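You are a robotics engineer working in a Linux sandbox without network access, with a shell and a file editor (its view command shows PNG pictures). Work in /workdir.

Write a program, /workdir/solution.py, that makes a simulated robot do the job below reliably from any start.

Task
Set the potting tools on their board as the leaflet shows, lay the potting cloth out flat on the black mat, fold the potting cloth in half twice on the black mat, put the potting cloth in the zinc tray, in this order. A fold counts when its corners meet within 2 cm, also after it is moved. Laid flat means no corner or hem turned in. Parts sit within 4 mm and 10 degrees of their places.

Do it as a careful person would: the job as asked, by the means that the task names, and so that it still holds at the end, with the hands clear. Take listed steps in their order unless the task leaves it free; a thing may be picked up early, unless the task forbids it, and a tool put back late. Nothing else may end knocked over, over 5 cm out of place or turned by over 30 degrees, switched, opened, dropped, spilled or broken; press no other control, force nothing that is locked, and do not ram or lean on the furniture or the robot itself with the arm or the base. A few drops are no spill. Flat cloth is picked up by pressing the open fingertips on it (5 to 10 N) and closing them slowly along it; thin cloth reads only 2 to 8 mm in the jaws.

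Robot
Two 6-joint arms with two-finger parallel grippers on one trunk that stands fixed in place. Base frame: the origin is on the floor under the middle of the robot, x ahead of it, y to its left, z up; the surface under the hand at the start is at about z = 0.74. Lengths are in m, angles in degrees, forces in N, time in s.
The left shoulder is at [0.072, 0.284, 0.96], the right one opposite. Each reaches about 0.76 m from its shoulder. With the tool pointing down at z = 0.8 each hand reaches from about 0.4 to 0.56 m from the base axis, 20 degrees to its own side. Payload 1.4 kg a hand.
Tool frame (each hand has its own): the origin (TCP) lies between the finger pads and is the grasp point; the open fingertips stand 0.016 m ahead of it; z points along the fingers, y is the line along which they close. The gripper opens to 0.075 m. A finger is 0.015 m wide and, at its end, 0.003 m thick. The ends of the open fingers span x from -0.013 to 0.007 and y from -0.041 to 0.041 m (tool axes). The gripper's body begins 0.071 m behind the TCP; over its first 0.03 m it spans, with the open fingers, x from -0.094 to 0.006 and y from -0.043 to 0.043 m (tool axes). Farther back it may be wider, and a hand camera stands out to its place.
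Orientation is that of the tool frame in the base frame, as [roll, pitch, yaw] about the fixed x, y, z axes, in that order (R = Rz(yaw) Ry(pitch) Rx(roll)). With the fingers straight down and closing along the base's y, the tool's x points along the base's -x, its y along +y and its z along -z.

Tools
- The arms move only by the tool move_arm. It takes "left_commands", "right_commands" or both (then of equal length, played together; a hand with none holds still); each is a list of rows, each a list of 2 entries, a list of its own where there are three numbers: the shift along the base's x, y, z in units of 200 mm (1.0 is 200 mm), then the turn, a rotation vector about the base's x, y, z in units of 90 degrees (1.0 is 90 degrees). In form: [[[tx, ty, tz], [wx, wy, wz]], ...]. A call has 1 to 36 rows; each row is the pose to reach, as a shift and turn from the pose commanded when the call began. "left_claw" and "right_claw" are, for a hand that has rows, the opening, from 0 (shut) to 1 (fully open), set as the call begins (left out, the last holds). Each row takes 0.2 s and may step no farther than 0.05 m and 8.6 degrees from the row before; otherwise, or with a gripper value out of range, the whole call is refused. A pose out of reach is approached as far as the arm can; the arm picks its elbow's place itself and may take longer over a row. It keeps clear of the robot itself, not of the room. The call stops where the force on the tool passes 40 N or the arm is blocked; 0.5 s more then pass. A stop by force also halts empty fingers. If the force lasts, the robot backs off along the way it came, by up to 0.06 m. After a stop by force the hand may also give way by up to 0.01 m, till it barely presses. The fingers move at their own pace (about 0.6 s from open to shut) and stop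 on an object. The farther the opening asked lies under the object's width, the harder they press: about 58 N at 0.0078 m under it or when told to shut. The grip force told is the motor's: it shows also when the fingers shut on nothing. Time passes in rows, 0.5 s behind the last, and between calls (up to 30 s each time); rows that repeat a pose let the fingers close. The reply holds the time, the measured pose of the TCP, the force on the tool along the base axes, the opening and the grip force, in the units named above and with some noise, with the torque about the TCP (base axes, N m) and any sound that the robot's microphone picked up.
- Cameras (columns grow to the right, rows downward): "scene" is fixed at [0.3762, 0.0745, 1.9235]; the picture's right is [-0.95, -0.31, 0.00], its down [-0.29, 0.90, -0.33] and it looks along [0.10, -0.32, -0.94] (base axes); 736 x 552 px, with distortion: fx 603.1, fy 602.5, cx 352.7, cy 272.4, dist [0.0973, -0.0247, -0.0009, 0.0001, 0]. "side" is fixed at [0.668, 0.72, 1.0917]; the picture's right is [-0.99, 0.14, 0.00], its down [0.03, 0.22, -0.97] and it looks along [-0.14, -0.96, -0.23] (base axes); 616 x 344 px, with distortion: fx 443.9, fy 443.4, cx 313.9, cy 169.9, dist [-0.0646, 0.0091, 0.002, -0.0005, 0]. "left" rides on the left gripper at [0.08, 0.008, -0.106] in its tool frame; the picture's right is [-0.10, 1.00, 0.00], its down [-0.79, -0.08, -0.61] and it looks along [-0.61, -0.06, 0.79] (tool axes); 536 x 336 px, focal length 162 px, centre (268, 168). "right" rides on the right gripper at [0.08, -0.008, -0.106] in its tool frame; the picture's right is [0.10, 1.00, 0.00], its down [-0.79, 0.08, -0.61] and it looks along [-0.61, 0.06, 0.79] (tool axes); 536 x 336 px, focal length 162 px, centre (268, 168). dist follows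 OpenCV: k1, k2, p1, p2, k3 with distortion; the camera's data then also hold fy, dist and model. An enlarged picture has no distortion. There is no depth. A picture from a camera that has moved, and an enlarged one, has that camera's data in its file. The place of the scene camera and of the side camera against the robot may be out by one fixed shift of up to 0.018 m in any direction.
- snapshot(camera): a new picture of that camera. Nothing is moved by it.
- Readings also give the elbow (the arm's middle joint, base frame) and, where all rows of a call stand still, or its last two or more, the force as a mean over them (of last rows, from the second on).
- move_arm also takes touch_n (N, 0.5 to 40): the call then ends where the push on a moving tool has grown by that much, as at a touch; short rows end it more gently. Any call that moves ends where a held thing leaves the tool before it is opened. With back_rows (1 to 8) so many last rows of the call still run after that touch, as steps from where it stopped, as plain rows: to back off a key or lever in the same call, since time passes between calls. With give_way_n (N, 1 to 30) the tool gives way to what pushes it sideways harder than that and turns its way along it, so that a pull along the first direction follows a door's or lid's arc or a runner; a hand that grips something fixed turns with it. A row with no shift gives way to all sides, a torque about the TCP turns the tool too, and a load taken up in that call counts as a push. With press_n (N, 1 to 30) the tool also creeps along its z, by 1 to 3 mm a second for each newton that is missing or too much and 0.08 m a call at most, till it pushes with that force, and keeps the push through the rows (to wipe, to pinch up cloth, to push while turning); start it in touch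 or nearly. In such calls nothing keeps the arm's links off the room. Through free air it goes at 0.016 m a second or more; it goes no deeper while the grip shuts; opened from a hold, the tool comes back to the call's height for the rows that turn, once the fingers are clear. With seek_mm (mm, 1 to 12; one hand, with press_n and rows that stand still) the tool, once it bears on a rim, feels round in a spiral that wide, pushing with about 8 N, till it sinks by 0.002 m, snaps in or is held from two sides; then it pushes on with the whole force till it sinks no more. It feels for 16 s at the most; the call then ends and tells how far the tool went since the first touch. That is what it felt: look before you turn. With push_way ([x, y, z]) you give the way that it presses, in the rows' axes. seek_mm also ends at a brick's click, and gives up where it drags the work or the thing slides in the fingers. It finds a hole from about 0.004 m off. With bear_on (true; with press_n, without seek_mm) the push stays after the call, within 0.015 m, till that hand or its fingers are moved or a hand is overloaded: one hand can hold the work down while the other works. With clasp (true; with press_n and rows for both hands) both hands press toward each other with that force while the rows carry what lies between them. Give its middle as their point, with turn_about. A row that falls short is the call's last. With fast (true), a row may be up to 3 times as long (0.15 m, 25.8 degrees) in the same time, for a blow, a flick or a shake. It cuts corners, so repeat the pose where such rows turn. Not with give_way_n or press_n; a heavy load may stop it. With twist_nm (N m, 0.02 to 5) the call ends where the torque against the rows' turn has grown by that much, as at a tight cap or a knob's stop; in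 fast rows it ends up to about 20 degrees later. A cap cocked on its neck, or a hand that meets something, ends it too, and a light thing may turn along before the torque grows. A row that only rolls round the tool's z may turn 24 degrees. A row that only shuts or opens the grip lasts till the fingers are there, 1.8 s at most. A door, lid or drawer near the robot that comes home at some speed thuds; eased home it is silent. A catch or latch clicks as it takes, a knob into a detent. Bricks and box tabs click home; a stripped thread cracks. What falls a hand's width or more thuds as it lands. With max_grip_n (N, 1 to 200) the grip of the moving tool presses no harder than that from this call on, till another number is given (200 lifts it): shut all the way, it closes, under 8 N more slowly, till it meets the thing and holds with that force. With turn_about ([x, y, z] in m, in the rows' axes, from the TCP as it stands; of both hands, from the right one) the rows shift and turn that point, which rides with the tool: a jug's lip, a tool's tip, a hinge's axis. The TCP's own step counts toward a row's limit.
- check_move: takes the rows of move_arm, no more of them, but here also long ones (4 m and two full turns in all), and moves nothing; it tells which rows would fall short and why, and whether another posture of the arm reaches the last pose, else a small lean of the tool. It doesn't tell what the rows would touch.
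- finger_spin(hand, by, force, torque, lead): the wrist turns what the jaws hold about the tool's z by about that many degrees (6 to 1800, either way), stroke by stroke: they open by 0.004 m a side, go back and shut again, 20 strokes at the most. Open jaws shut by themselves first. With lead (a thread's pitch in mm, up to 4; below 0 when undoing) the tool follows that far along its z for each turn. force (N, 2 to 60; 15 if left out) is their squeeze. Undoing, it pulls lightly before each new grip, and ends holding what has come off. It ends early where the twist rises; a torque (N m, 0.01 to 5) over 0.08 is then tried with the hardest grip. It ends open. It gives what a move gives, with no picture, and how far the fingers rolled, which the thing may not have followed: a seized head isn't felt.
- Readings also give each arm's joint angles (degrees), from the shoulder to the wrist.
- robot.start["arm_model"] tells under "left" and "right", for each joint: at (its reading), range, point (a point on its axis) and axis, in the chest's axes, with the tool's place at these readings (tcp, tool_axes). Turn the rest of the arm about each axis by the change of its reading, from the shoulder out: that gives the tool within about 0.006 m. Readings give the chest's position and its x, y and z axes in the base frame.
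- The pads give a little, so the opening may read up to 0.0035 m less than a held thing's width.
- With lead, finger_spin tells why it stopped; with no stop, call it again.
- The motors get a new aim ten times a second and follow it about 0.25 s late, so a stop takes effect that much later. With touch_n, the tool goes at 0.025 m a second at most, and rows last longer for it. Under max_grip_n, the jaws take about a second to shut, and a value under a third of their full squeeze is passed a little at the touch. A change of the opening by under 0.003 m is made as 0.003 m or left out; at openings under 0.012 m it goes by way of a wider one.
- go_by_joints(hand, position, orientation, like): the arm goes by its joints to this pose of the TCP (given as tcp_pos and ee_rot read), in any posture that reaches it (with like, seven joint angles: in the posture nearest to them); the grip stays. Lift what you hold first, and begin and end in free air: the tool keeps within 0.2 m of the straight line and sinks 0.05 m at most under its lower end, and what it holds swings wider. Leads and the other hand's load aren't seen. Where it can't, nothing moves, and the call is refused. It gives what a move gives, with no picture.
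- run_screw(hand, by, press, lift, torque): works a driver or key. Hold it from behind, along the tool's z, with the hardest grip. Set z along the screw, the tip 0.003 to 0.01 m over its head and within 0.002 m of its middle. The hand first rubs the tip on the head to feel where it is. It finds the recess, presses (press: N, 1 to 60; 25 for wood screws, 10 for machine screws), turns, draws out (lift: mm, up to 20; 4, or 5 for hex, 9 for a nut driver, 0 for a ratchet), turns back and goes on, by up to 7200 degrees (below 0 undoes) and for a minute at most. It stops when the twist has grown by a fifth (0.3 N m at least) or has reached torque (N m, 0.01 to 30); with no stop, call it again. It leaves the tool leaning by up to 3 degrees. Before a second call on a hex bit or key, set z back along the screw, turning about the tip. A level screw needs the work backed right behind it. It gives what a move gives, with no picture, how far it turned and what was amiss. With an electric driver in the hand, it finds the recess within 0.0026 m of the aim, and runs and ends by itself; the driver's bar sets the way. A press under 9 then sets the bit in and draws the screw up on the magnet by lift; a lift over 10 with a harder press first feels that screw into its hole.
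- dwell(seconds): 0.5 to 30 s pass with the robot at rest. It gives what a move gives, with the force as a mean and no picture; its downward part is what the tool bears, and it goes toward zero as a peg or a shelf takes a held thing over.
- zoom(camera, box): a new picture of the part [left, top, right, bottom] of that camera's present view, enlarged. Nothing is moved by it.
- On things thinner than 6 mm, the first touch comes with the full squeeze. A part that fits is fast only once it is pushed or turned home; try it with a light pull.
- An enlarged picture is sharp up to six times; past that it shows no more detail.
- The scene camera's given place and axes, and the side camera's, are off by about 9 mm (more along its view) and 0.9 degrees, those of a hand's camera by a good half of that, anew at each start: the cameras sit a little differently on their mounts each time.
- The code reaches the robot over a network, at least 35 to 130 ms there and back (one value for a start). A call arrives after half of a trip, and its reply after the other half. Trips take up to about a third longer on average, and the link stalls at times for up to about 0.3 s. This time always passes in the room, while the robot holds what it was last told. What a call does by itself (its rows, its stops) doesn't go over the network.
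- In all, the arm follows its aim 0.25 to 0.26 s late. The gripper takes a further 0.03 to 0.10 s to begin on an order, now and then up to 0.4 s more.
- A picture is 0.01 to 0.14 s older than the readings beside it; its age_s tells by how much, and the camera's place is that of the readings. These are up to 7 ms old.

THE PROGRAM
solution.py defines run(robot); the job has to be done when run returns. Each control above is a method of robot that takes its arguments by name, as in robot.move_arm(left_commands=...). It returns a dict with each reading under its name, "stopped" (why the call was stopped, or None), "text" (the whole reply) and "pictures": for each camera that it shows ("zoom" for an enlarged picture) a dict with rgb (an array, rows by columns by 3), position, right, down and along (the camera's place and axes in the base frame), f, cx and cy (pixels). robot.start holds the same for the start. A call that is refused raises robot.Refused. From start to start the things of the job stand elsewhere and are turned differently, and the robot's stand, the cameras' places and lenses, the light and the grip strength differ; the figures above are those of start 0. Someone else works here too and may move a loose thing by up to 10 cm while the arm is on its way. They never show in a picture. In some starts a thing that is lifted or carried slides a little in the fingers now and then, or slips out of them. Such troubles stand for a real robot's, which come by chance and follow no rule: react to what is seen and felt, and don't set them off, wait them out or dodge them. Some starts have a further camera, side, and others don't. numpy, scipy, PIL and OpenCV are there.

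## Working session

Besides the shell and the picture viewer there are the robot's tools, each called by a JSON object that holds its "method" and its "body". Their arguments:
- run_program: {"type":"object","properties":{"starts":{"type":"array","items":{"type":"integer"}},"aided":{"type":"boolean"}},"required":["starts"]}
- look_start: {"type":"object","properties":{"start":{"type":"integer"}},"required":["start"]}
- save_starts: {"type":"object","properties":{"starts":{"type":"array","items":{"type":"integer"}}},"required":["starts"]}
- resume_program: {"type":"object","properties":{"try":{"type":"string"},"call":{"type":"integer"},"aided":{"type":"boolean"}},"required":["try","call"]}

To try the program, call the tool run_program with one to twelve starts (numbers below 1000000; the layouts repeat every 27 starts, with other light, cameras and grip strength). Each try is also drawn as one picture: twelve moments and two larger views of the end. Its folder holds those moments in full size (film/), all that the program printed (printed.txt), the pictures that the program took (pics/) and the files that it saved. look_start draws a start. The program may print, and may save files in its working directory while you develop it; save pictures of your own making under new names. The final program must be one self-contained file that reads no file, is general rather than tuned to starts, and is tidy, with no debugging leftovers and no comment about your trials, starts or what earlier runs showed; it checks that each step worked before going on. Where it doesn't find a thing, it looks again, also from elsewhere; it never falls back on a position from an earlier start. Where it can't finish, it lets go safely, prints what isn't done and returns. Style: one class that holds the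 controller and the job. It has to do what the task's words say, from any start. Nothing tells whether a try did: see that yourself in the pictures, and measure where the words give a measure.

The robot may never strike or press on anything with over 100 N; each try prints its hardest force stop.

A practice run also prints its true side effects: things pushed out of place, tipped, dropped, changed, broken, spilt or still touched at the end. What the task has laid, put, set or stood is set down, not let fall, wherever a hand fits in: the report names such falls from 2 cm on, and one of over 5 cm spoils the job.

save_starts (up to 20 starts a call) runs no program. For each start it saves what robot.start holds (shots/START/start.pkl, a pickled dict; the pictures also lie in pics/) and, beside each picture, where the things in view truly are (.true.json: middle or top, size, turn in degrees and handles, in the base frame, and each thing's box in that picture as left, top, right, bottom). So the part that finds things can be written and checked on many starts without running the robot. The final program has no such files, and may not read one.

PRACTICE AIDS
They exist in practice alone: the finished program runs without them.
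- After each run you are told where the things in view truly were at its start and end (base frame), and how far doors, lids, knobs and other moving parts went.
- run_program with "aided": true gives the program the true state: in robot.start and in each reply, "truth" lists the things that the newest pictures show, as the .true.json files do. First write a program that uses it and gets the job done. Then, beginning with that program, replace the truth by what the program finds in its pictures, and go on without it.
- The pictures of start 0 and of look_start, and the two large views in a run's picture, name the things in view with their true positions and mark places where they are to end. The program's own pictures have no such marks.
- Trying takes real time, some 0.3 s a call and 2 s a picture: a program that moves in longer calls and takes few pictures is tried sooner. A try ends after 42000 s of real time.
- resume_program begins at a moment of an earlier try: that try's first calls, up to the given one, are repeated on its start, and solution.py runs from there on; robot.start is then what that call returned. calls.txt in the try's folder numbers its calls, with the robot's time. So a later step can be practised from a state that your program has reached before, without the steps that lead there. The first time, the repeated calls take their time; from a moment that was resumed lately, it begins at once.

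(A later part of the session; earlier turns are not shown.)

View /workdir/tmp/m.png

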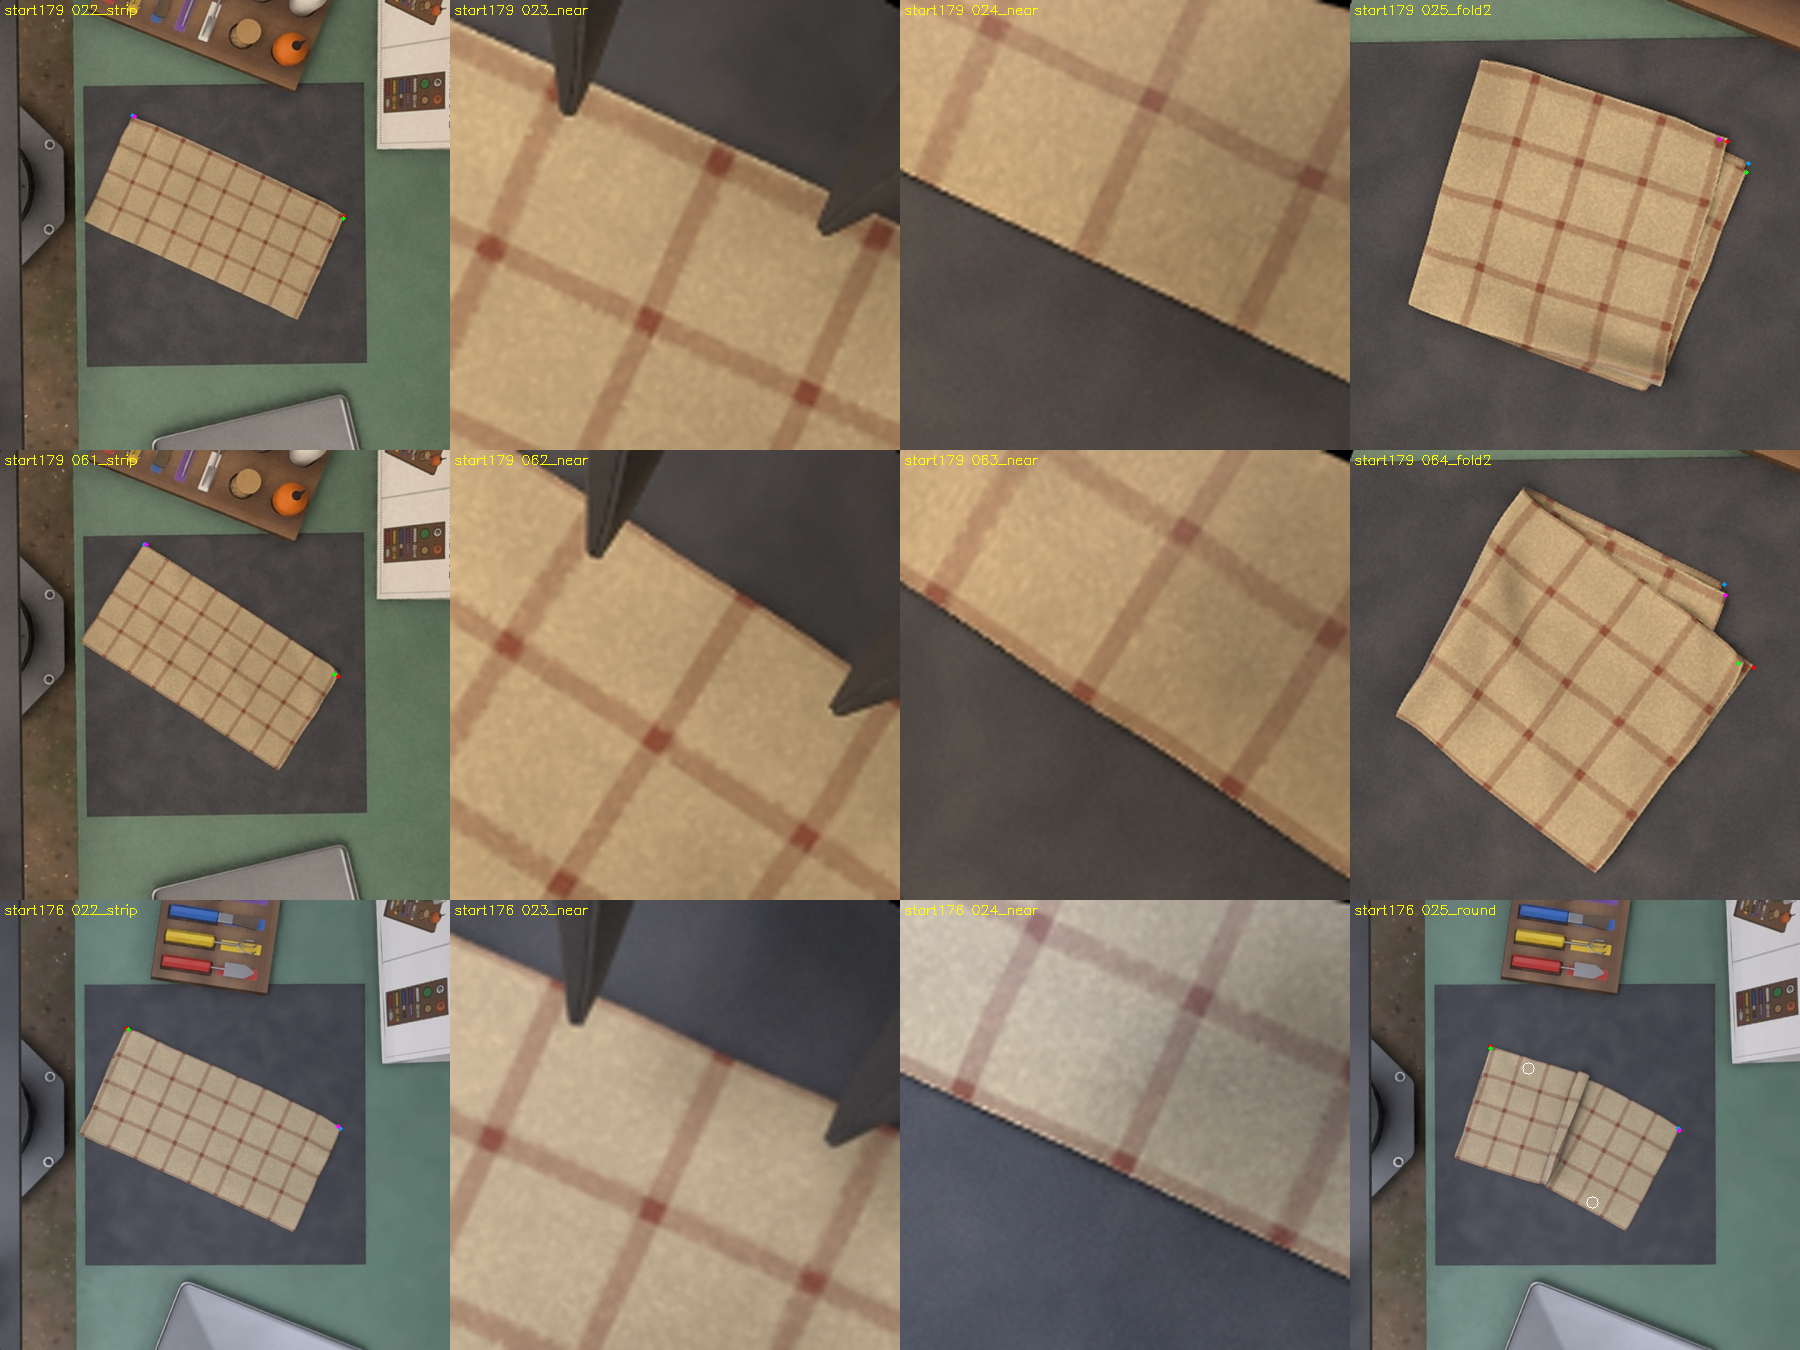

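```bash
cd /workdir && cat > t164.py <<'E'
import glob,re,numpy as np
num=lambda s:np.array(re.findall(r'-?\d+\.?\d*',s),float)
A=[];B=[]
for f in sorted(glob.glob('runs/0[789]*/dev.txt')):
    L=open(f).read().split('\n')
    for i,l in enumerate(L):
        if l.startswith('   fold: grip') and 'open' in l:
            way=np.radians(float(re.search(r'way (-?\d+)',l)[1]));w=np.array([np.cos(way),np.sin(way)]);S=L[i+1:i+18]
            S=S[:next((k for k,m in enumerate(S) if m.startswith(('   fold:','ROUND','STRIP'))),99)]
            sh={m.split()[1]:num(re.search(r'\[.*?\]',m)[0])@w for m in S if m.startswith('   shift')}
            hm=next((num(re.search(r'\[.*?\]',m)[0]) for m in S if 'hems moved' in m),None)
            if hm is None or len(sh)<2: continue
            o=re.search(r"open \['(\w+)",l)
            if o:
                o=o[1];c='left' if o=='right' else 'right';r=[m.split()[2] for m in S if m.startswith('   ridge')]
                p=next((num(m[m.index('[['):]).reshape(-1,3)[:,:2]@w for m in S if m.startswith('   pinch')),[0])
                F=next((m for m in S if 'laid' in m),'')
                print(f[5:-8],'g',l.split()[2],'way %4d'%np.degrees(way),o[0],'shift open %5.1f closed %5.1f miss %4.1f asym %5.1f'%(sh[o],sh[c],p[-1],hm.mean()),hm.astype(int),' '.join(x[3:] for x in r),F[F.find('MAX'):][:6])
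                A.append((sh[o],sh[c],p[-1],hm.mean()))
            else: B.append((sum(sh.values())/2,hm.mean()))
A=np.array(A);B=np.array(B);print(np.linalg.lstsq(A[:,:3],A[:,3],rcond=None)[0],A.std(0),np.polyfit(*B.T,1),B.std(0))
E
python t164.py | tail -62
```

```text
075_start17 g 90 way -179 l shift open  -2.6 closed   2.6 miss  1.0 asym  -4.8 [ 10   7 -10 -26]  
077_start17 g 90 way -179 l shift open  -2.4 closed   2.6 miss  0.9 asym  -2.5 [ 15  17 -20 -22]  MAX 15
078_start57 g 47 way  137 l shift open   1.1 closed   0.1 miss  2.5 asym  -0.5 [ 17  17 -18 -18] 048 055 MAX 14
083_start17 g 96 way -173 l shift open  -0.1 closed   2.5 miss  1.6 asym  -2.8 [ 14  14 -21 -18] 04 056 MAX 10
085_start63 g 48 way  138 l shift open   3.5 closed   1.8 miss -1.0 asym  -1.0 [ 16  16 -17 -19] 05 058 MAX 16
085_start66 g 48 way  138 l shift open   2.9 closed   0.0 miss  3.1 asym  -0.2 [ 16  17 -17 -17] 046 053 MAX 13
085_start79 g 55 way  145 l shift open   3.3 closed   0.8 miss  0.7 asym  -0.5 [ 18  19 -18 -21] 037 053 MAX 11
086_start68 g 72 way  162 l shift open   0.1 closed   2.4 miss -0.6 asym   1.2 [ 23  18 -19 -17] 046 051 MAX 13
087_start100 g 74 way  164 l shift open   1.1 closed   1.9 miss -3.0 asym   0.8 [ 18  17 -15 -17] 046 049 MAX 14
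087_start98 g 68 way  158 l shift open -13.4 closed   1.9 miss  0.2 asym   4.8 [ 25  24 -14 -16] 042 049 MAX 16
088_start110 g 46 way  136 l shift open   3.7 closed   1.1 miss  2.6 asym   3.0 [ 21  22 -15 -16] 046 049 MAX 11
088_start111 g 83 way  173 l shift open  -1.6 closed   1.0 miss  1.5 asym   0.8 [ 21  20 -18 -20] 048 04 MAX 17
088_start112 g 73 way  163 l shift open   3.9 closed   2.1 miss -1.1 asym   1.2 [ 19   6  -2 -18] 024 024 
088_start112 g 81 way  171 l shift open   2.7 closed   0.2 miss  4.3 asym  -1.5 [ 13  18 -18 -19] 132 136 
088_start113 g 48 way  138 l shift open   2.1 closed   2.6 miss -0.5 asym   1.8 [ 16  21 -13 -17] 048 046 MAX 10
088_start115 g 59 way  149 l shift open   3.3 closed   3.1 miss -0.3 asym  -0.2 [ 15  16 -16 -16] 049 059 MAX 11
088_start117 g 53 way  143 l shift open   2.9 closed  -0.1 miss  0.2 asym  -0.2 [ 13  -3   2 -13] 021 026 
088_start117 g 78 way  168 l shift open   3.3 closed  -0.0 miss -2.5 asym   0.8 [ 26  24 -19 -28] 04 04 MAX 35
088_start118 g 53 way  143 l shift open   3.0 closed   1.1 miss -0.6 asym   1.0 [ 16  19 -14 -17] 053 059 MAX 12
088_start119 g 52 way  142 l shift open  -3.7 closed   4.7 miss  2.7 asym   0.8 [ 16  18 -15 -16] 051 061 MAX 12
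088_start120 g 58 way  148 l shift open   1.3 closed   2.7 miss  0.4 asym  -1.5 [ 14  15 -17 -18] 048 051 MAX 11
088_start122 g 54 way  144 l shift open   2.3 closed   0.1 miss  1.2 asym   1.2 [ 17  17 -14 -15] 042 064 MAX 14
089_start139 g 61 way  151 l shift open   2.6 closed  -1.2 miss -13.3 asym   0.2 [0 1 0 0]  
089_start143 g 101 way -168 l shift open   2.5 closed   1.8 miss -1.4 asym   1.8 [ 29  16 -19 -19] 036 056 MAX 21
089_start150 g 66 way  156 l shift open   0.3 closed   0.6 miss -0.2 asym   2.2 [ 20  20 -14 -17] 048 05 MAX 14
089_start150 g 59 way  149 l shift open   2.1 closed   1.8 miss  0.0 asym   2.0 [ 16  16 -12 -12] 044 05 MAX 17
089_start152 g 55 way  145 l shift open  -7.8 closed   3.0 miss  2.2 asym  -7.0 [ 18  17 -31 -32] 123 134 
089_start155 g 64 way  154 l shift open   1.8 closed   1.1 miss -1.4 asym   0.2 [ 17  17 -16 -17] 046 053 MAX 12
089_start157 g 76 way  166 l shift open   0.8 closed   2.9 miss  0.2 asym   3.2 [ 18  18 -10 -13] 042 046 MAX 12
089_start160 g 78 way  168 l shift open  -0.1 closed   1.4 miss -2.9 asym  -0.2 [ 17  17 -17 -18] 047 05 MAX 9 
089_start160 g 70 way  160 l shift open   0.2 closed   1.0 miss -1.4 asym  -0.2 [ 17  17 -17 -18] 04 05 MAX 16
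089_start162 g 86 way  176 r shift open   2.4 closed   2.0 miss -2.3 asym  -3.5 [ 17  19 -16 -34] 05 059 MAX 14
090_start121 g 127 way -142 l shift open   0.7 closed   2.8 miss  0.8 asym  -3.8 [ 16  15 -24 -22] 042 049 MAX 28
090_start124 g 47 way  -42 l shift open   0.6 closed  -3.7 miss  0.7 asym   2.5 [ 19  20 -15 -14] 053 055 MAX 17
090_start126 g 73 way  163 l shift open   1.7 closed   2.9 miss  1.8 asym   0.8 [ 20  19 -18 -18] 048 05 MAX 13
090_start127 g 120 way -149 l shift open   1.6 closed   1.5 miss  2.1 asym  -2.2 [ 15  17 -20 -21] 031 055 MAX 21
090_start129 g 101 way -168 l shift open   2.1 closed   1.1 miss -3.4 asym  -2.5 [ 17  15 -22 -20] 043 053 MAX 29
090_start131 g 64 way  154 l shift open   0.8 closed   3.5 miss -2.3 asym  -0.5 [ 21  22 -16 -29] 132 126 143 
090_start131 g 70 way  160 l shift open   0.9 closed   3.9 miss -1.1 asym   8.8 [ 26  16   4 -11] 021 022 
090_start132 g 77 way  167 l shift open   0.7 closed   2.4 miss -1.6 asym   0.8 [ 17  17 -15 -16] 039 054 MAX 14
090_start134 g 57 way  147 l shift open  -0.6 closed   1.2 miss -0.9 asym   2.0 [ 17  21 -13 -17] 048 051 MAX 18
090_start136 g 117 way -152 l shift open   1.0 closed   3.2 miss  1.4 asym  -3.0 [ 14  15 -20 -21] 045 059 MAX 16
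090_start142 g 56 way  146 l shift open   2.6 closed   2.4 miss -5.0 asym   0.0 [ 18  16 -19 -15] 044 054 MAX 33
090_start33 g 87 way  177 l shift open  -1.3 closed   8.1 miss -2.3 asym -22.2 [  1   1 -38 -53] 039 053 MAX 99
091_start145 g 76 way  166 l shift open   4.4 closed   1.2 miss -0.0 asym   3.5 [ 35  14 -18 -17] 043 065 MAX 16
091_start171 g 75 way  165 l shift open   0.1 closed   2.1 miss -0.2 asym  -0.8 [ 13  13 -16 -13] 053 059 MAX 14
091_start174 g 117 way   27 l shift open  -0.3 closed  -3.4 miss -1.8 asym   6.0 [ 35  20 -16 -15] 05 056 MAX 30
091_start176 g 66 way  156 l shift open   1.1 closed  -1.4 miss -1.9 asym  -8.8 [ 17  12 -33 -31] 078 14 
091_start176 g 100 way -169 l shift open   1.3 closed  -0.3 miss -1.6 asym  -4.0 [ 15  13 -22 -22] 045 05 MAX 31
091_start177 g 80 way  170 l shift open   1.9 closed   0.2 miss -0.8 asym   0.2 [ 17  18 -16 -18] 046 048 MAX 15
091_start179 g 65 way  155 l shift open  -7.1 closed   3.2 miss -0.6 asym   4.0 [ 39  30 -17 -36] 137 137 051 MAX 30
091_start179 g 57 way  147 l shift open  -8.4 closed   3.3 miss  0.2 asym  -9.5 [ 23  12 -36 -37] 043 051 MAX 62
091_start182 g 65 way  155 l shift open   0.1 closed   0.4 miss -0.5 asym  -0.2 [ 17  15 -16 -17] 05 059 MAX 13
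091_start184 g 77 way  167 l shift open   0.9 closed   0.4 miss -1.5 asym   0.2 [ 16  19 -17 -17] 049 058 MAX 13
091_start187 g 85 way  175 l shift open  -2.3 closed  -0.3 miss  0.1 asym   2.2 [ 18  21 -14 -16] 042 049 MAX 14
091_start191 g 73 way  163 l shift open   3.4 closed   0.5 miss -1.0 asym   1.5 [ 20  18 -16 -16] 043 054 MAX 12
091_start193 g 82 way  172 l shift open   1.4 closed   5.4 miss -3.7 asym   0.8 [ 19  20 -18 -18] 05 055 MAX 12
[ 0.13210422 -0.58992433  0.03506754] [3.22138107 1.88169368 2.48306688 4.25609931] [-0.09846176  0.28665675] [2.74639677 1.48063254]
```

```bash
cd /workdir && sed -n 20,50p src/g_arms.py; grep -n "def true_angles" -A14 src/*.py | head -40; for d in runs/08[89]* runs/09*; do grep -h "^FOLD.*fold2\|^PACKET\|^TRAYED\|^STOWED" $d/dev.txt | sed -E 's/^(FOLD).*MAX ([0-9]+).*/\nF\2/; s/^PACKET.*swing (-?[0-9]+) slip ([0-9]+).*MAX ([0-9]+).*/(\1° s\2 m\3)/; s/^TRAYED.*slip ([0-9]+).*MAX ([0-9]+).*/T(s\1 m\2)/; s/^STOWED (\w+).*/\1/' | tr '\n' ' ' | sed "s|^|${d:5}|"; echo; done | grep . | cut -c1-200
```

```text
    # ------------------------------------------------------------ moving

    def motor_angles(self, hand):
        return solve_arm(hand, read_pose(self.reading, hand))[0]

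    def where(self, hand):
        return true_pose(hand, self.errors[hand], self.motor_angles(hand), self.sense[hand])

    def gap(self, hand):
        return self.reading[hand + "_finger_gap"]

    def angles_for(self, hand, T):
        """Motor angles that put the tool at these true poses, backlash aside, and their slack."""
        q, slack = solve_arm(hand, pose(p=-self.errors[hand][16:19]) @ T)
        q = q - joint_errors(self.errors[hand], q, 0.0)
        return q, np.minimum(slack + 0.07 * (slack > 0), np.minimum(q - JOINT_LOW, JOINT_HIGH - q).min(-1))

    def aims_along(self, hand, path):
        """Motor aims that lead each joint along a path through its friction band and backlash."""
        anchor, sense = self.motor_angles(hand), self.sense[hand].copy()
        play = self.errors[hand][6:12]
        lag = self.aim[hand] - anchor
        anchor = anchor + play * sense
        aims, senses = [], []
        for q in path:
            moving = np.abs(q - anchor) > 0.0015
            way = np.sign(q - anchor)
            band = np.where(way > 0, *self.band[hand]) * friction_load(q)
            stuck = np.clip(lag * way, band, 1.6 * band) if len(path) == 1 else band
            lag, sense, anchor = np.where(moving, way * stuck, lag), np.where(moving, way, sense), np.where(moving, q, anchor)
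088_start110 F11 PACKET 023_packet share 0.263 [191, 190, 194, 195] swing 101 LAYERS s [6, 1, 0, 11] out [2, 2, 0, 1] z [6, 4, 3, 1] MAX 11 ADJ 11 PACKET 024_packet share 0.259 [188, 187, 194, 193] sw
088_start111 F17 PACKET 023_packet share 0.267 [188, 194, 191, 202] swing 76 LAYERS s [5, -5, 0, 9] out [-2, -6, 0, -8] z [9, 10, 2, 1] MAX 17 ADJ 12 PACKET 024_packet share 0.268 [188, 194, 192, 203]
088_start113 F10 PACKET 020_packet share 0.267 [190, 192, 193, 200] swing 89 LAYERS s [4, -2, 0, 7] out [6, 1, 0, 3] z [6, 3, 1, 1] MAX 10 ADJ 9 PACKET 021_packet share 0.268 [190, 193, 195, 200] swin
088_start115 F12 PACKET 025_packet share 0.265 [193, 189, 193, 197] swing 84 LAYERS s [3, -2, 0, 9] out [2, 1, 0, 1] z [9, 8, 6, 2] MAX 12 ADJ 9 PACKET 026_packet share 0.262 [188, 188, 194, 197] swin
088_start117 F35 PACKET 031_packet share 0.271 [190, 190, 193, 213] swing 72 LAYERS s [21, -3, 0, 26] out [11, -4, 0, 16] z [10, 6, 1, 2] MAX 35 ADJ 30 PACKET 032_packet share 0.274 [192, 186, 195, 21
088_start118 F11 PACKET 039_packet share 0.263 [191, 188, 197, 195] swing 94 LAYERS s [7, 1, 0, 11] out [3, 4, 0, -1] z [5, 2, 1, 1] MAX 11 ADJ 11 PACKET 040_packet share 0.258 [186, 187, 194, 196] sw
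088_start119 F12 PACKET 023_packet share 0.262 [191, 186, 198, 194] swing 82 LAYERS s [6, -1, 0, 7] out [8, 2, 0, 4] z [7, 8, 1, 1] MAX 12 ADJ 9 PACKET 024_packet share 0.260 [187, 187, 195, 196] swin
088_start120 F12 PACKET 021_packet share 0.262 [190, 186, 197, 197] swing 80 LAYERS s [4, 3, 0, 12] out [2, 4, 0, 4] z [4, 2, 1, 1] MAX 12 ADJ 12 PACKET 022_packet share 0.261 [187, 197, 196, 188] swi
088_start122 F14 PACKET 038_packet share 0.264 [189, 190, 193, 199] swing 95 LAYERS s [8, 1, 0, 13] out [6, 1, 0, 5] z [4, 2, 1, 1] MAX 14 ADJ 14 PACKET 039_packet share 0.261 [188, 187, 193, 199] swi
089_start143 F21 (74° s7 m21) (39° s8 m21) (5° s8 m21) T(s7 m19) T(s8 m19) True 
089_start150 F14 (89° s5 m14) (30° s4 m14) (5° s3 m13) T(s3 m12) True  F17 (91° s13 m17) (53° s11 m18) (22° s11 m18) (1° s11 m18) T(s10 m19) True 
089_start155 F12 (99° s5 m12) (40° s5 m12) (5° s5 m12) T(s3 m11) T(s4 m12) True 
089_start157 F12 (74° s5 m12) (8° s5 m12) T(s7 m13) T(s6 m12) True 
089_start160 F9 (87° s6 m9) (18° s6 m9) (2° s7 m9) T(s8 m9) T(s7 m10) True  F16 (91° s3 m16) (48° s4 m17) (4° s4 m17) T(s3 m16) T(s3 m16) True 
089_start162 F14 (120° s6 m14) (65° s4 m11) (21° s4 m11) (2° s3 m12) T(s0 m11) T(s0 m11) True 
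090_start121 F28 (15° s12 m28) False 
090_start124 F18 (-6° s7 m18) T(s6 m17) T(s6 m18) True 
090_start126 F13 (61° s5 m13) (8° s5 m13) (8° s5 m13) T(s4 m16) T(s4 m15) True 
090_start129 F29 (57° s2 m29) (4° s2 m29) (3° s3 m28) T(s4 m27) T(s4 m27) True 
090_start132 F14 (70° s4 m14) (2° s4 m13) T(s3 m12) T(s2 m13) True 
090_start134 F17 (78° s9 m17) (59° s9 m19) (41° s8 m18) (30° s8 m20) (26° s7 m22) T(s5 m19) T(s4 m19) True 
090_start136 F17 (42° s7 m17) (6° s8 m16) (6° s8 m17) T(s8 m17) T(s8 m16) True 
090_start142 F33 (85° s4 m33) (26° s5 m32) (4° s5 m32) T(s3 m13) T(s2 m14) True 
090_start33 F98 (108° s53 m98) (49° s60 m96) (23° s57 m95) (2° s60 m96) False 
091_start145 F16 (77° s3 m16) (21° s4 m15) (1° s4 m16) T(s6 m10) T(s7 m10) True 
091_start171 F15 (71° s4 m15) (8° s4 m14) (8° s4 m14) (8° s4 m14) (8° s4 m14) T(s3 m11) T(s2 m10) True 
091_start174 F29 (-82° s3 m29) (-52° s4 m29) (-29° s14 m31) (-5° s14 m31) False 
091_start177 F15 (69° s5 m15) (64° s5 m15) (26° s6 m15) (1° s6 m14) (1° s7 m14) (1° s8 m14) (1° s8 m14) T(s7 m13) T(s7 m13) True 
091_start179 F30 (77° s16 m30) (36° s18 m34) (10° s19 m34) False  F63 (91° s37 m63) (48° s37 m63) 
091_start182 F13 (93° s3 m13) (57° s2 m12) (30° s2 m13) (6° s3 m13) T(s1 m12) T(s2 m15) True 
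091_start184 F13 (70° s5 m13) (6° s5 m13) T(s5 m11) T(s5 m11) True 
091_start187 F13 (79° s3 m13) (14° s3 m14) (14° s3 m14) T(s4 m13) T(s5 m14) True 
091_start191 F12 (78° s5 m12) (15° s5 m13) T(s4 m14) T(s4 m14) True 
091_start193 F11 (72° s12 m11) (30° s15 m19) (15° s18 m31) False 
```

```bash
cd /workdir && for s in 193 171 177; do echo "== $s"; awk '/CHECKPOINT fold2/{f=1} /^STOWED/{f=0} f' runs/091_start$s/dev.txt | grep "stroke \|tow\|shift\|stop" | cut -c1-150; done; grep -n "stop\]" -B2 runs/091_start171/dev.txt | cut -c1-150 | head -40; grep -n -i "dibber" runs/091_start193/dev.txt | cut -c1-160
```

```text
== 193
   stroke left [0. 0. 0.] 73 [[3, -3, 5], [8, 0, 5]]
   stroke left [0. 0. 0.] 31 [[-1, 0, 5], [-7, 0, 4]]
== 171
   stroke left [0. 0. 0.] 71 [[-1, 0, 2], [5, -1, 4]]
   tow 1.6786966387470588 ('right', 0.017499999999999998) size [0.191 0.193 0.191 0.2  ]
   shift right [7.6 2.6] 0.95 known 0.74
   [stop] 943 stopped in row 1 (right hand): the force on the tool passed its limit 
   tow grip 0.0035 [-0.1 -0.8  1.8]
   [stop] 955 stopped in row 2 (right hand): the force on the tool passed its limit 
   tow grip 0.0 [-16.  -14.6   1.2]
   tow 1.684250775477314 ('right', 0.017499999999999998) size [0.191 0.193 0.191 0.2  ]
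   shift right [7.6 3.4] 0.92 known 0.74
   [stop] 976 stopped in row 1 (right hand): the force on the tool passed its limit 
   tow grip 0.0038 [3.7 1.  3.7]
   [stop] 990 stopped in row 2 (right hand): the force on the tool passed its limit 
   tow grip 0.0 [-15.4 -13.3   1.4]
   tow 1.6726305683549691 ('right', 0.017499999999999998) size [0.191 0.193 0.191 0.201]
   shift right [7.4 2.9] 0.92 known 0.72
   [stop] 1007 stopped in row 2 (right hand): the force on the tool passed its limit 
   tow grip 0.0021 [-5.7 -4.9  1.7]
   [stop] 1018 stopped in row 2 (right hand): the force on the tool passed its limit 
   tow grip 0.0 [-13.7 -14.5   1.2]
   tow 1.5656233063565141 ('right', 0.017499999999999998) size [0.19  0.194 0.191 0.201]
   shift right [6.6 2.6] 0.93 known 0.71
   [stop] 1036 stopped in row 2 (right hand): the force on the tool passed its limit 
   tow grip 0.0021 [-3.6 -6.   2.4]
   [stop] 1046 stopped in row 4 (right hand): the force on the tool passed its limit 
   tow grip 0.0049 [3.5 6.  1.5]
   stroke right [ 6. 15.  0.] 19 [[-1, 0, -1], [2, 4, -1], [4, 11, -1]]
== 177
   stroke left [0. 0. 0.] 69 [[-4, -5, 4], [13, -5, 7]]
   stroke left [0. 0. 0.] 65 [[0, -2, 3], [14, -1, 5]]
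   stroke left [0. 0. 0.] 27 [[1, -1, 3], [4, -1, 4]]
   tow 1.5419147502347317 ('right', 0.017499999999999998) size [0.188 0.186 0.193 0.196]
   shift right [5.9 3.4] 0.98 known 0.79
   tow grip 0.0034 [-0.9 -0.2 -1.6]
   [stop] 941 stopped in row 1 (right hand): the force on the tool passed its limit 
   [stop] 945 stopped in row 2 (right hand): the force on the tool passed its limit 
   tow grip 0.0006 [-19.8 -25.8 -10.1]
   tow 1.5490345541416441 ('right', 0.017499999999999998) size [0.189 0.187 0.192 0.198]
   shift right [4.4 3.4] 0.99 known 0.80
   tow grip 0.004 [-3.  -0.8 -3. ]
   [stop] 971 stopped in row 2 (right hand): the force on the tool passed its limit 
   tow grip 0.0 [-16.  -22.6  -9.8]
   tow 1.5932953590931356 ('right', 0.017499999999999998) size [0.189 0.188 0.191 0.199]
   shift right [3.6 3.4] 0.99 known 0.81
   tow grip 0.0037 [-1.3 -0.5 -1.1]
   [stop] 995 stopped in row 2 (right hand): the force on the tool passed its limit 
   tow grip 0.0 [-12.8 -21.   -9.7]
   tow 1.4997273444232664 ('right', 0.017499999999999998) size [0.19  0.189 0.191 0.2  ]
   shift right [3.1 3.6] 0.99 known 0.76
   tow grip 0.0032 [-2.4  1.  -0.9]
   tow grip 0.0039 [-3.1 -0.8 -1.4]
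   stroke right [ 0. 10.  0.] -10 [[0, 0, -2], [1, -2, -1], [1, 4, -1]]
303-   tow 1.6786966387470588 ('right', 0.017499999999999998) size [0.191 0.193 0.191 0.2  ]
304-   shift right [7.6 2.6] 0.95 known 0.74
305:   [stop] 943 stopped in row 1 (right hand): the force on the tool passed its limit 
306-   tow grip 0.0035 [-0.1 -0.8  1.8]
307-     LAYERS s [5, -2, 0, 2] out [-4, 3, 0, -10] z [6, 7, 2, 1] MAX 14 ADJ 10
308:   [stop] 955 stopped in row 2 (right hand): the force on the tool passed its limit 
--
314-   tow 1.684250775477314 ('right', 0.017499999999999998) size [0.191 0.193 0.191 0.2  ]
315-   shift right [7.6 3.4] 0.92 known 0.74
316:   [stop] 976 stopped in row 1 (right hand): the force on the tool passed its limit 
317-   tow grip 0.0038 [3.7 1.  3.7]
318-     LAYERS s [5, -2, 0, 2] out [-3, 3, 0, -10] z [6, 7, 2, 1] MAX 14 ADJ 10
319:   [stop] 990 stopped in row 2 (right hand): the force on the tool passed its limit 
--
325-   tow 1.6726305683549691 ('right', 0.017499999999999998) size [0.191 0.193 0.191 0.201]
326-   shift right [7.4 2.9] 0.92 known 0.72
327:   [stop] 1007 stopped in row 2 (right hand): the force on the tool passed its limit 
328-   tow grip 0.0021 [-5.7 -4.9  1.7]
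329-     LAYERS s [5, -2, 0, 2] out [-3, 4, 0, -9] z [6, 7, 2, 1] MAX 14 ADJ 10
330:   [stop] 1018 stopped in row 2 (right hand): the force on the tool passed its limit 
--
335-   tow 1.5656233063565141 ('right', 0.017499999999999998) size [0.19  0.194 0.191 0.201]
336-   shift right [6.6 2.6] 0.93 known 0.71
337:   [stop] 1036 stopped in row 2 (right hand): the force on the tool passed its limit 
338-   tow grip 0.0021 [-3.6 -6.   2.4]
339-     LAYERS s [4, -3, 0, 1] out [-3, 3, 0, -8] z [6, 7, 2, 1] MAX 14 ADJ 10
340:   [stop] 1046 stopped in row 4 (right hand): the force on the tool passed its limit 
8:   seek purple dibber 0.65 True err [22 10 -1] 1 tilt 0
94:MOVE purple dibber right relay cost 4.1 lean -0 h 0.801 to [0.41 0.05] t 496 
101:MOVE purple dibber left seat cost 1.8 lean 8 h 0.829 to [0.44 0.46] t 536 
105:===== purple dibber False TRUE [ -92.4 -329.9  -16.8] -68 tilt 45
107:   seek purple dibber 0.76 True err [17  8  3] 1 tilt 45
108:MOVE purple dibber left seat cost 1.5 lean 8 h 0.829 to [0.44 0.46] t 567 
117:===== purple dibber True TRUE [ 0.9 -0.6 -3.8] 0 tilt 45
136:   stay purple dibber 0.50 [-1. -2. -0.] 3 err [12  5  4] 3 tilt 45
143:   stay purple dibber 0.50 [-1. -2. -0.] 3 err [12  5  4] 3 tilt 45
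163:   stay purple dibber 0.57 [-1. -0. -0.] 0 err [12  7  4] 1 tilt 45
175:   stay purple dibber 0.57 [-1. -0. -0.] 0 err [12  7  4] 1 tilt 45
186:   stay purple dibber 0.57 [-1. -0. -0.] 0 err [12  7  4] 1 tilt 45
209:   stay purple dibber 0.58 [-1. -0. -0.] 0 err [12  7  4] 1 tilt 45
```

```bash
cd /workdir && sed -n 255,525p src/k_items.py | grep -v "# DEV$"
```

```text
        route, cost = cheapest_route(costs + np.maximum(detours[:, 1], -30 * detours[:, 1]), detours)
        chosen = ndimage.gaussian_filter1d(detours[route], 0.6, axis=0)
        chosen[[0, -1]] = detours[route][[0, -1]]
        moves = np.r_[True, (np.abs(np.diff(np.column_stack([s, chosen]), axis=0)) > 1e-3).any(1)]
        return list(tools(np.nonzero(moves)[0], chosen[moves])[0]), cost

    def relay_places(self, item, tip):
        """Poses at which an item, so tipped, can be set down on free ground, and their costs."""
        spots = lift_to(self.ground.origin + 0.01 * np.argwhere(self.ground.room[::3, ::3] > 0.035) * 3, MAT_Z + item.rest)
        spots = spots[np.max([np.linalg.norm(spots - SHOULDER[h], axis=1) for h in HANDS], 0) < 0.72]
        S = level_poses(spots, np.radians(np.arange(0, 360, 20)))
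        room = map_value(self.ground, self.ground.room, placed(S @ tip, item.bulk[::3])).min(1, initial=1)
        return S[room > 0.015], 25 * np.maximum(0.06 - room[room > 0.015], 0)

    def easiest_grasps(self, hand, S, grasps, ends, costs):
        """For each of the poses, which grasp looks easiest between there and its end pose, and a rough cost of that."""
        best = np.argsort(costs)[:14]
        T = S[:, None] @ grasps[best]
        q, slack = self.angles_for(hand, T)
        slack = np.minimum(slack, self.angles_for(hand, pose(p=0.08 * UP) @ T)[1])
        swing = np.abs(q - self.angles_for(hand, ends[best] @ grasps[best])[0]) @ [0.5, 0.3, 0.3, 0.1, 0.3, 0.15]
        cost = costs[best] + swing + 5 * np.maximum(0.25 - slack, 0) + 50 * (slack < 0.03)
        return best[cost.argmin(1)], cost.min(1)

    def plan_move(self, item, holder=None, grasp=None, relay_cost=2.0, turning=False):
        """The best next move of an item: into its seat, or to a place from where it can be brought there; or None.

        An item that has toppled or rolled over is set down so turned that it comes to rest nearer to the right way up;
        where no hand can raise it as it lies, it is first only turned."""
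        P, seat, roll = self.poses[item.name], self.board @ item.seat, np.sign(self.rolls.get(item.name, 0))
        righting = shifted(rolled(-0.66 * roll), 0.002 * UP) if roll else np.eye(4) if stands(P) else NEARLY_RAISED
        righting = pose(TOPPLED, (item.width / 2 - item.rest) * UP) if turning else righting
        grasps = grasp[None] if holder else item.grasps if stands(P) else item.turning if turning else item.raising
        takes = {h: self.best_tilts(h, item, P, grasps) for h in HANDS} if holder is None else {holder: (np.zeros(1), P[None])}
        S, ground = self.relay_places(item, righting)
        usual = next(other for other in KIT if other.name == item.name)
        tipped, onward = S @ righting, usual.grasps
        gives = {h: self.best_tilts(h, usual, seat, onward, 90) for h in HANDS}
        if turning and len(S):
            gives = {h: self.best_places(h, item, S[::5] @ NEARLY_RAISED, ground[::5], item.raising) for h in HANDS}
            S, onward = tipped, item.raising
        moves = []

        def least():
            return min([m.cost for m in moves] + [50])

        def consider(hand, k, target, cost, final):
            if cost < least():
                way, more = self.plan_lift(hand, item, takes[hand][1][k], target, grasps[k])
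                moves.append(NS(hand=hand, grasp=grasps[k], start=takes[hand][1][k], target=target, way=way, final=final, cost=cost + more))

        for hand, (cost, _) in takes.items() if stands(P) and not roll and item is usual else ():
            more, ends = gives[hand] if holder is None else self.best_tilts(hand, item, seat, grasps, 90)
            for k in np.argsort(cost + more)[:8]:
                consider(hand, k, ends[k], (cost + more)[k], True)
        for first, second in [(a, b) for a in takes for b in HANDS if len(S) and takes[a][0].min() + gives[b][0].min() + relay_cost < least()]:
            i, a = self.easiest_grasps(first, tipped, grasps, *takes[first][::-1])
            k, b = self.easiest_grasps(second, S, onward, *gives[second][::-1])
            order = np.argsort(a + b + ground)
            order = order[np.sort(np.unique(S[order, :2, 3].round(3), axis=0, return_index=True)[1])][:60]
            cost = (relay_cost + ground[order] + takes[first][0][i[order]] + gives[second][0][k[order]]
                    + self.access_cost(first, item, tipped[order], grasps[i[order]]) + self.access_cost(second, usual, S[order], onward[k[order]]))
            for c, n in sorted(zip(cost, order))[:6]:
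                if c < least():
                    consider(first, i[n], tipped[n], c + self.plan_lift(second, item, S[n], gives[second][1][k[n]], onward[k[n]])[1], False)
        if least() >= 50 and not (stands(P) or turning):
            return self.plan_move(item, holder, grasp, relay_cost, True)
        return min((m for m in moves if m.cost < 50), key=lambda m: m.cost, default=None)

    # ------------------------------------------------------------ moving a tool

    def holds(self, hand, item):
        return max(item.width - 0.011, 0.001) < self.gap(hand) < item.width + 0.005

    def lose_item(self, hand, item, T):
        """Opens the hand and draws it back from a tool pose; how the item lies is no longer known."""
        P = self.poses[item.name]
        self.poses[item.name] = flat_pose(*P[:2, 3], float(self.floor_under(P[:3, 3])) + item.rest, heading(P[:, 0]))
        if not item.upright:
            self.rolls[item.name] = 0
        self.work_jaws([hand], item.opening)
        self.follow({hand: [T @ STAND_OFF, self.hover_over(hand, T)]}, 0.03, still=0)

    def feel_floor(self, hand, item, T):
        """Touches the ground beside a flat item; gives the tool pose put right in height, or None if a finger stands on something."""
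        P = self.poses[item.name]
        clear = item.rest - item.depth if self.floor_under(P[:3, 3]) < P[2, 3] - 0.006 else 0.0005
        for depth in (clear + 0.007, clear + 0.014):
            self.follow({hand: [shifted(T, -depth * UP)]}, 0.006, free=False)
            sunk = T[2, 3] - self.where(hand)[2, 3]
            if sunk < depth - 0.003:
                break
        return shifted(T, (clear - sunk) * UP) if sunk > clear - 0.008 else None

    def approach_item(self, item, move):
        """Looks at an item from close by; gives the tool pose that grips it, or None."""
        hand, tilt = move.hand, inverse(self.poses[item.name]) @ move.start
        T = move.start @ move.grasp
        self.travel(hand, self.hover_over(hand, T), item.opening, still=0)
        for count in range(3):
            self.follow({hand: [T @ STAND_OFF]}, 0.03, still=3)
            P, cam = self.look_at_item(hand, item, self.poses[item.name])
            if P is None:
                self.decoys.append((item.name, self.poses.pop(item.name)))
                break
            change, self.poses[item.name] = pose_change(self.poses[item.name], P), P
            steady = norm(change[0]) < 0.012 and norm(change[1]) < 0.1
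            if not steady and self.access_cost(hand, item, (P @ tilt)[None], move.grasp[None])[0] > 50:
                break
            T = P @ tilt @ move.grasp
            if steady or count == 2:
                self.check_roll(hand, item, P, cam)
                return T
        self.follow({hand: [self.hover_over(hand, T)]}, 0.03, still=0)
        return None

    def straddle(self, hand, item, goal):
        """Brings the open fingers to rest on either side of an item, rather too deep than too high; tells whether they got there."""
        if self.follow({hand: [goal]}, 0.01):
            return False
        self.settle(hand, goal, 0.002 if item.upright else 0.0012, 2)
        for depth in (0.001, 0.004):
            if not item.upright and self.where(hand)[2, 3] > goal[2, 3] + 0.002:
                self.follow({hand: [shifted(goal, -depth * UP)]}, 0.003, free=False)
        return norm(pose_change(goal, self.where(hand))[0]) < (0.017 if item.upright else 0.025)

    def pick_item(self, item, move):
        """Grips an item; gives the tool's pose in the item's frame, or None."""
        hand, T = move.hand, self.approach_item(item, move)
        if T is None:
            return None
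        self.handled.add(item.name)
        self.delivered.discard(item.name)
        near = T @ pose(p=-(0.035 if item.upright else 0.02) * UP)
        stopped = self.follow({hand: [near]}, 0.02)
        self.settle(hand, near, 0.0015, 2)
        goal = None if stopped else T if item.upright else self.feel_floor(hand, item, T)
        if goal is not None and self.straddle(hand, item, goal):
            reached = self.where(hand)
            self.work_jaws([hand], 0, 2, max_grip_n=item.force)
            if self.holds(hand, item):
                return move.grasp @ pose(p=(inverse(goal) @ reached)[:3, 3] * [1, 0, 1])
        self.lose_item(hand, item, T)
        return None

    def lower_item(self, hand, item, T):
        """Lowers the held item until it rests; tells whether it came down as far as this tool pose."""
        above = shifted(T, (0.018 if item.upright else 0.012) * UP)
        self.follow({hand: [above]}, 0.015)
        if self.holds(hand, item):
            self.settle(hand, above, 0.0012, 5)
        if self.holds(hand, item):
            self.follow({hand: [shifted(T, -0.005 * UP)]}, 0.007, free=False, still=2)
        left = self.where(hand)[:3, 3] - T[:3, 3]
        if item.upright:
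            return left[2] + 0.5 * max(norm(left[:2]) - 0.002, 0) < 0.0055
        return left[2] < 0.007 and norm(left[:2]) < (0.004 if left[2] < 0.0025 else 0.0025)

    def deliver(self, item, move, grasp):
        """Carries the held item where the move takes it and sets it down; gives the move made, or None if the item is lost on the way."""
        hand, ways = move.hand, [(move.way[:1], 0.015, 1), (move.way[1:], 0.04, 4)]
        for attempt in range(9):
            for way, step, still in ways:
                if self.holds(hand, item):
                    self.follow({hand: way}, step, still=still)
            if not self.holds(hand, item):
                break
            grasp, target = self.look_in_hand(hand, item, grasp), move.target
            seat = self.look_at_seat(hand, item) if move.final else self.board @ item.seat
            if seat is not None or attempt == 8:
                target = target if seat is None else seat @ inverse(self.board @ item.seat) @ target
                if (self.lower_item(hand, item, target @ grasp) or not move.final or attempt == 8) and self.holds(hand, item):
                    self.release(hand, item, target, target @ grasp, move.final)
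                    return move
            ways = [([shifted(target @ grasp, 0.025 * UP)], 0.015, 3)]
            if seat is None or attempt % 3 == 2:
                self.poses[item.name] = self.where(hand) @ inverse(grasp)
                self.track_furniture(self.picture("scene"))
                move = self.plan_move(item, hand, grasp) or NS(**{**vars(move), "way": move.way[-1:]})
                ways.append((move.way, 0.03, 4))
        self.poses[item.name] = self.where(hand) @ inverse(grasp)
        self.lose_item(hand, item, self.where(hand))
        return None

    def release(self, hand, item, target, T, final):
        """Lets the item slide home between the loosened fingers, then opens them and draws them back."""
        if self.rolls.get(item.name):
            T = shifted(T, 0.009 * UP - 0.008 * np.sign(T[2, 1]) * unit(T[:3, 1] * [1, 1, 0]))
            self.follow({hand: [T]}, 0.005, claws={hand: 0.045}, free=False)
        else:
            for gap in (item.width + 0.001, item.opening)[item.upright:]:
                self.work_jaws([hand], gap)
        self.poses[item.name] = flat_pose(*target[:3, 3], heading(target[:, 0])) if stands(target) else target
        self.follow({hand: [T @ pose(p=-0.02 * UP)]}, 0.01, still=0)
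        self.follow({hand: [T @ STAND_OFF]}, 0.025, still=3 * final)
        if final:
            self.delivered.add(item.name)
            self.check_seat(hand, item, 0.55 if item.parts[0].colour == "tan" else 0.36)
        elif item.name in self.rolls:
            self.rolls[item.name] = 0
        self.follow({hand: [self.hover_over(hand, T)]}, 0.03, still=0)

    def inspect_seat(self, item):
        """Looks from close by whether an item that the scene camera does not show in its seat is there."""
        seat, elsewhere = self.board @ item.seat, self.poses.pop(item.name, None)
        options = {h: self.best_tilts(h, item, seat, item.grasps, 90) for h in HANDS}
        hand = min(HANDS, key=lambda h: options[h][0].min())
        T, self.poses[item.name] = (options[hand][1] @ item.grasps)[options[hand][0].argmin()], seat
        self.travel(hand, self.hover_over(hand, T), item.opening, still=0)
        self.follow({hand: [T @ STAND_OFF]}, 0.03, still=3)
        self.check_seat(hand, item, 0.36 if elsewhere is None else 0.55)
        self.follow({hand: [self.hover_over(hand, T)]}, 0.03, still=0)
        if item.name in self.seated:
            self.inspected.add(item.name)
        elif elsewhere is None:
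            del self.poses[item.name]
        else:
            self.poses[item.name] = elsewhere

    def choose_hold(self, item, relay_cost):
        """An item as it is held for its next move, and that move or None."""
        for held in [item] + [NS(**{**vars(item), **hold}) for hold in item.other_holds]:
            move = self.plan_move(held, relay_cost=relay_cost)
            if move:
                return held, move
        return item, None

    def bring_item(self, item, tried):
        """Brings an item into its seat, by way of places on the table where no one grasp serves from end to end."""
        for relays in range(6 * (item.name in self.poses)):
            held, move = self.choose_hold(item, 2.0 + 2 * relays)
            if move is None:
                if tried:
                    self.draw_near(item)
                break
            self.park([OTHER[move.hand]])
            roll, grasp = self.rolls.get(item.name), self.pick_item(held, move)
            if grasp is not None and (roll or item.name in self.rolls):
                self.poses[item.name] = self.where(move.hand) @ inverse(grasp)
                move = self.plan_move(held, move.hand, grasp) or move
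            move = None if grasp is None else self.deliver(held, move, grasp)
            if move is None or move.final or not stands(move.start):
                break

    def at_seat(self, item):
        return item.name in self.poses and norm((self.poses[item.name] - self.board @ item.seat)[:3, 3]) < 0.01

    def set_tools(self):
        """Seats the items in the order of the leaflet's steps; tells whether the last look finds all of them at their seats."""
        tries = {item.name: 0 for item in KIT}
        while True:
            self.review([item for item in KIT if tries[item.name] < 7 and item.name not in self.inspected])
            waiting = [item for item in KIT if item.name not in self.seated and tries[item.name] < 7]
            if not waiting:
                return all(map(self.at_seat, KIT))
            item = min(waiting, key=lambda item: (item.step + 2 * max(tries[item.name] - 4, 0), tries[item.name]))
            tries[item.name] += 1
            if item.name in self.delivered and not self.at_seat(item):
                self.inspect_seat(item)
            if item.name not in self.poses and tries[item.name] % 3 == 0:
                self.look_around(item)
            if item.name not in self.seated:
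                self.bring_item(item, tries[item.name] > 1)
```

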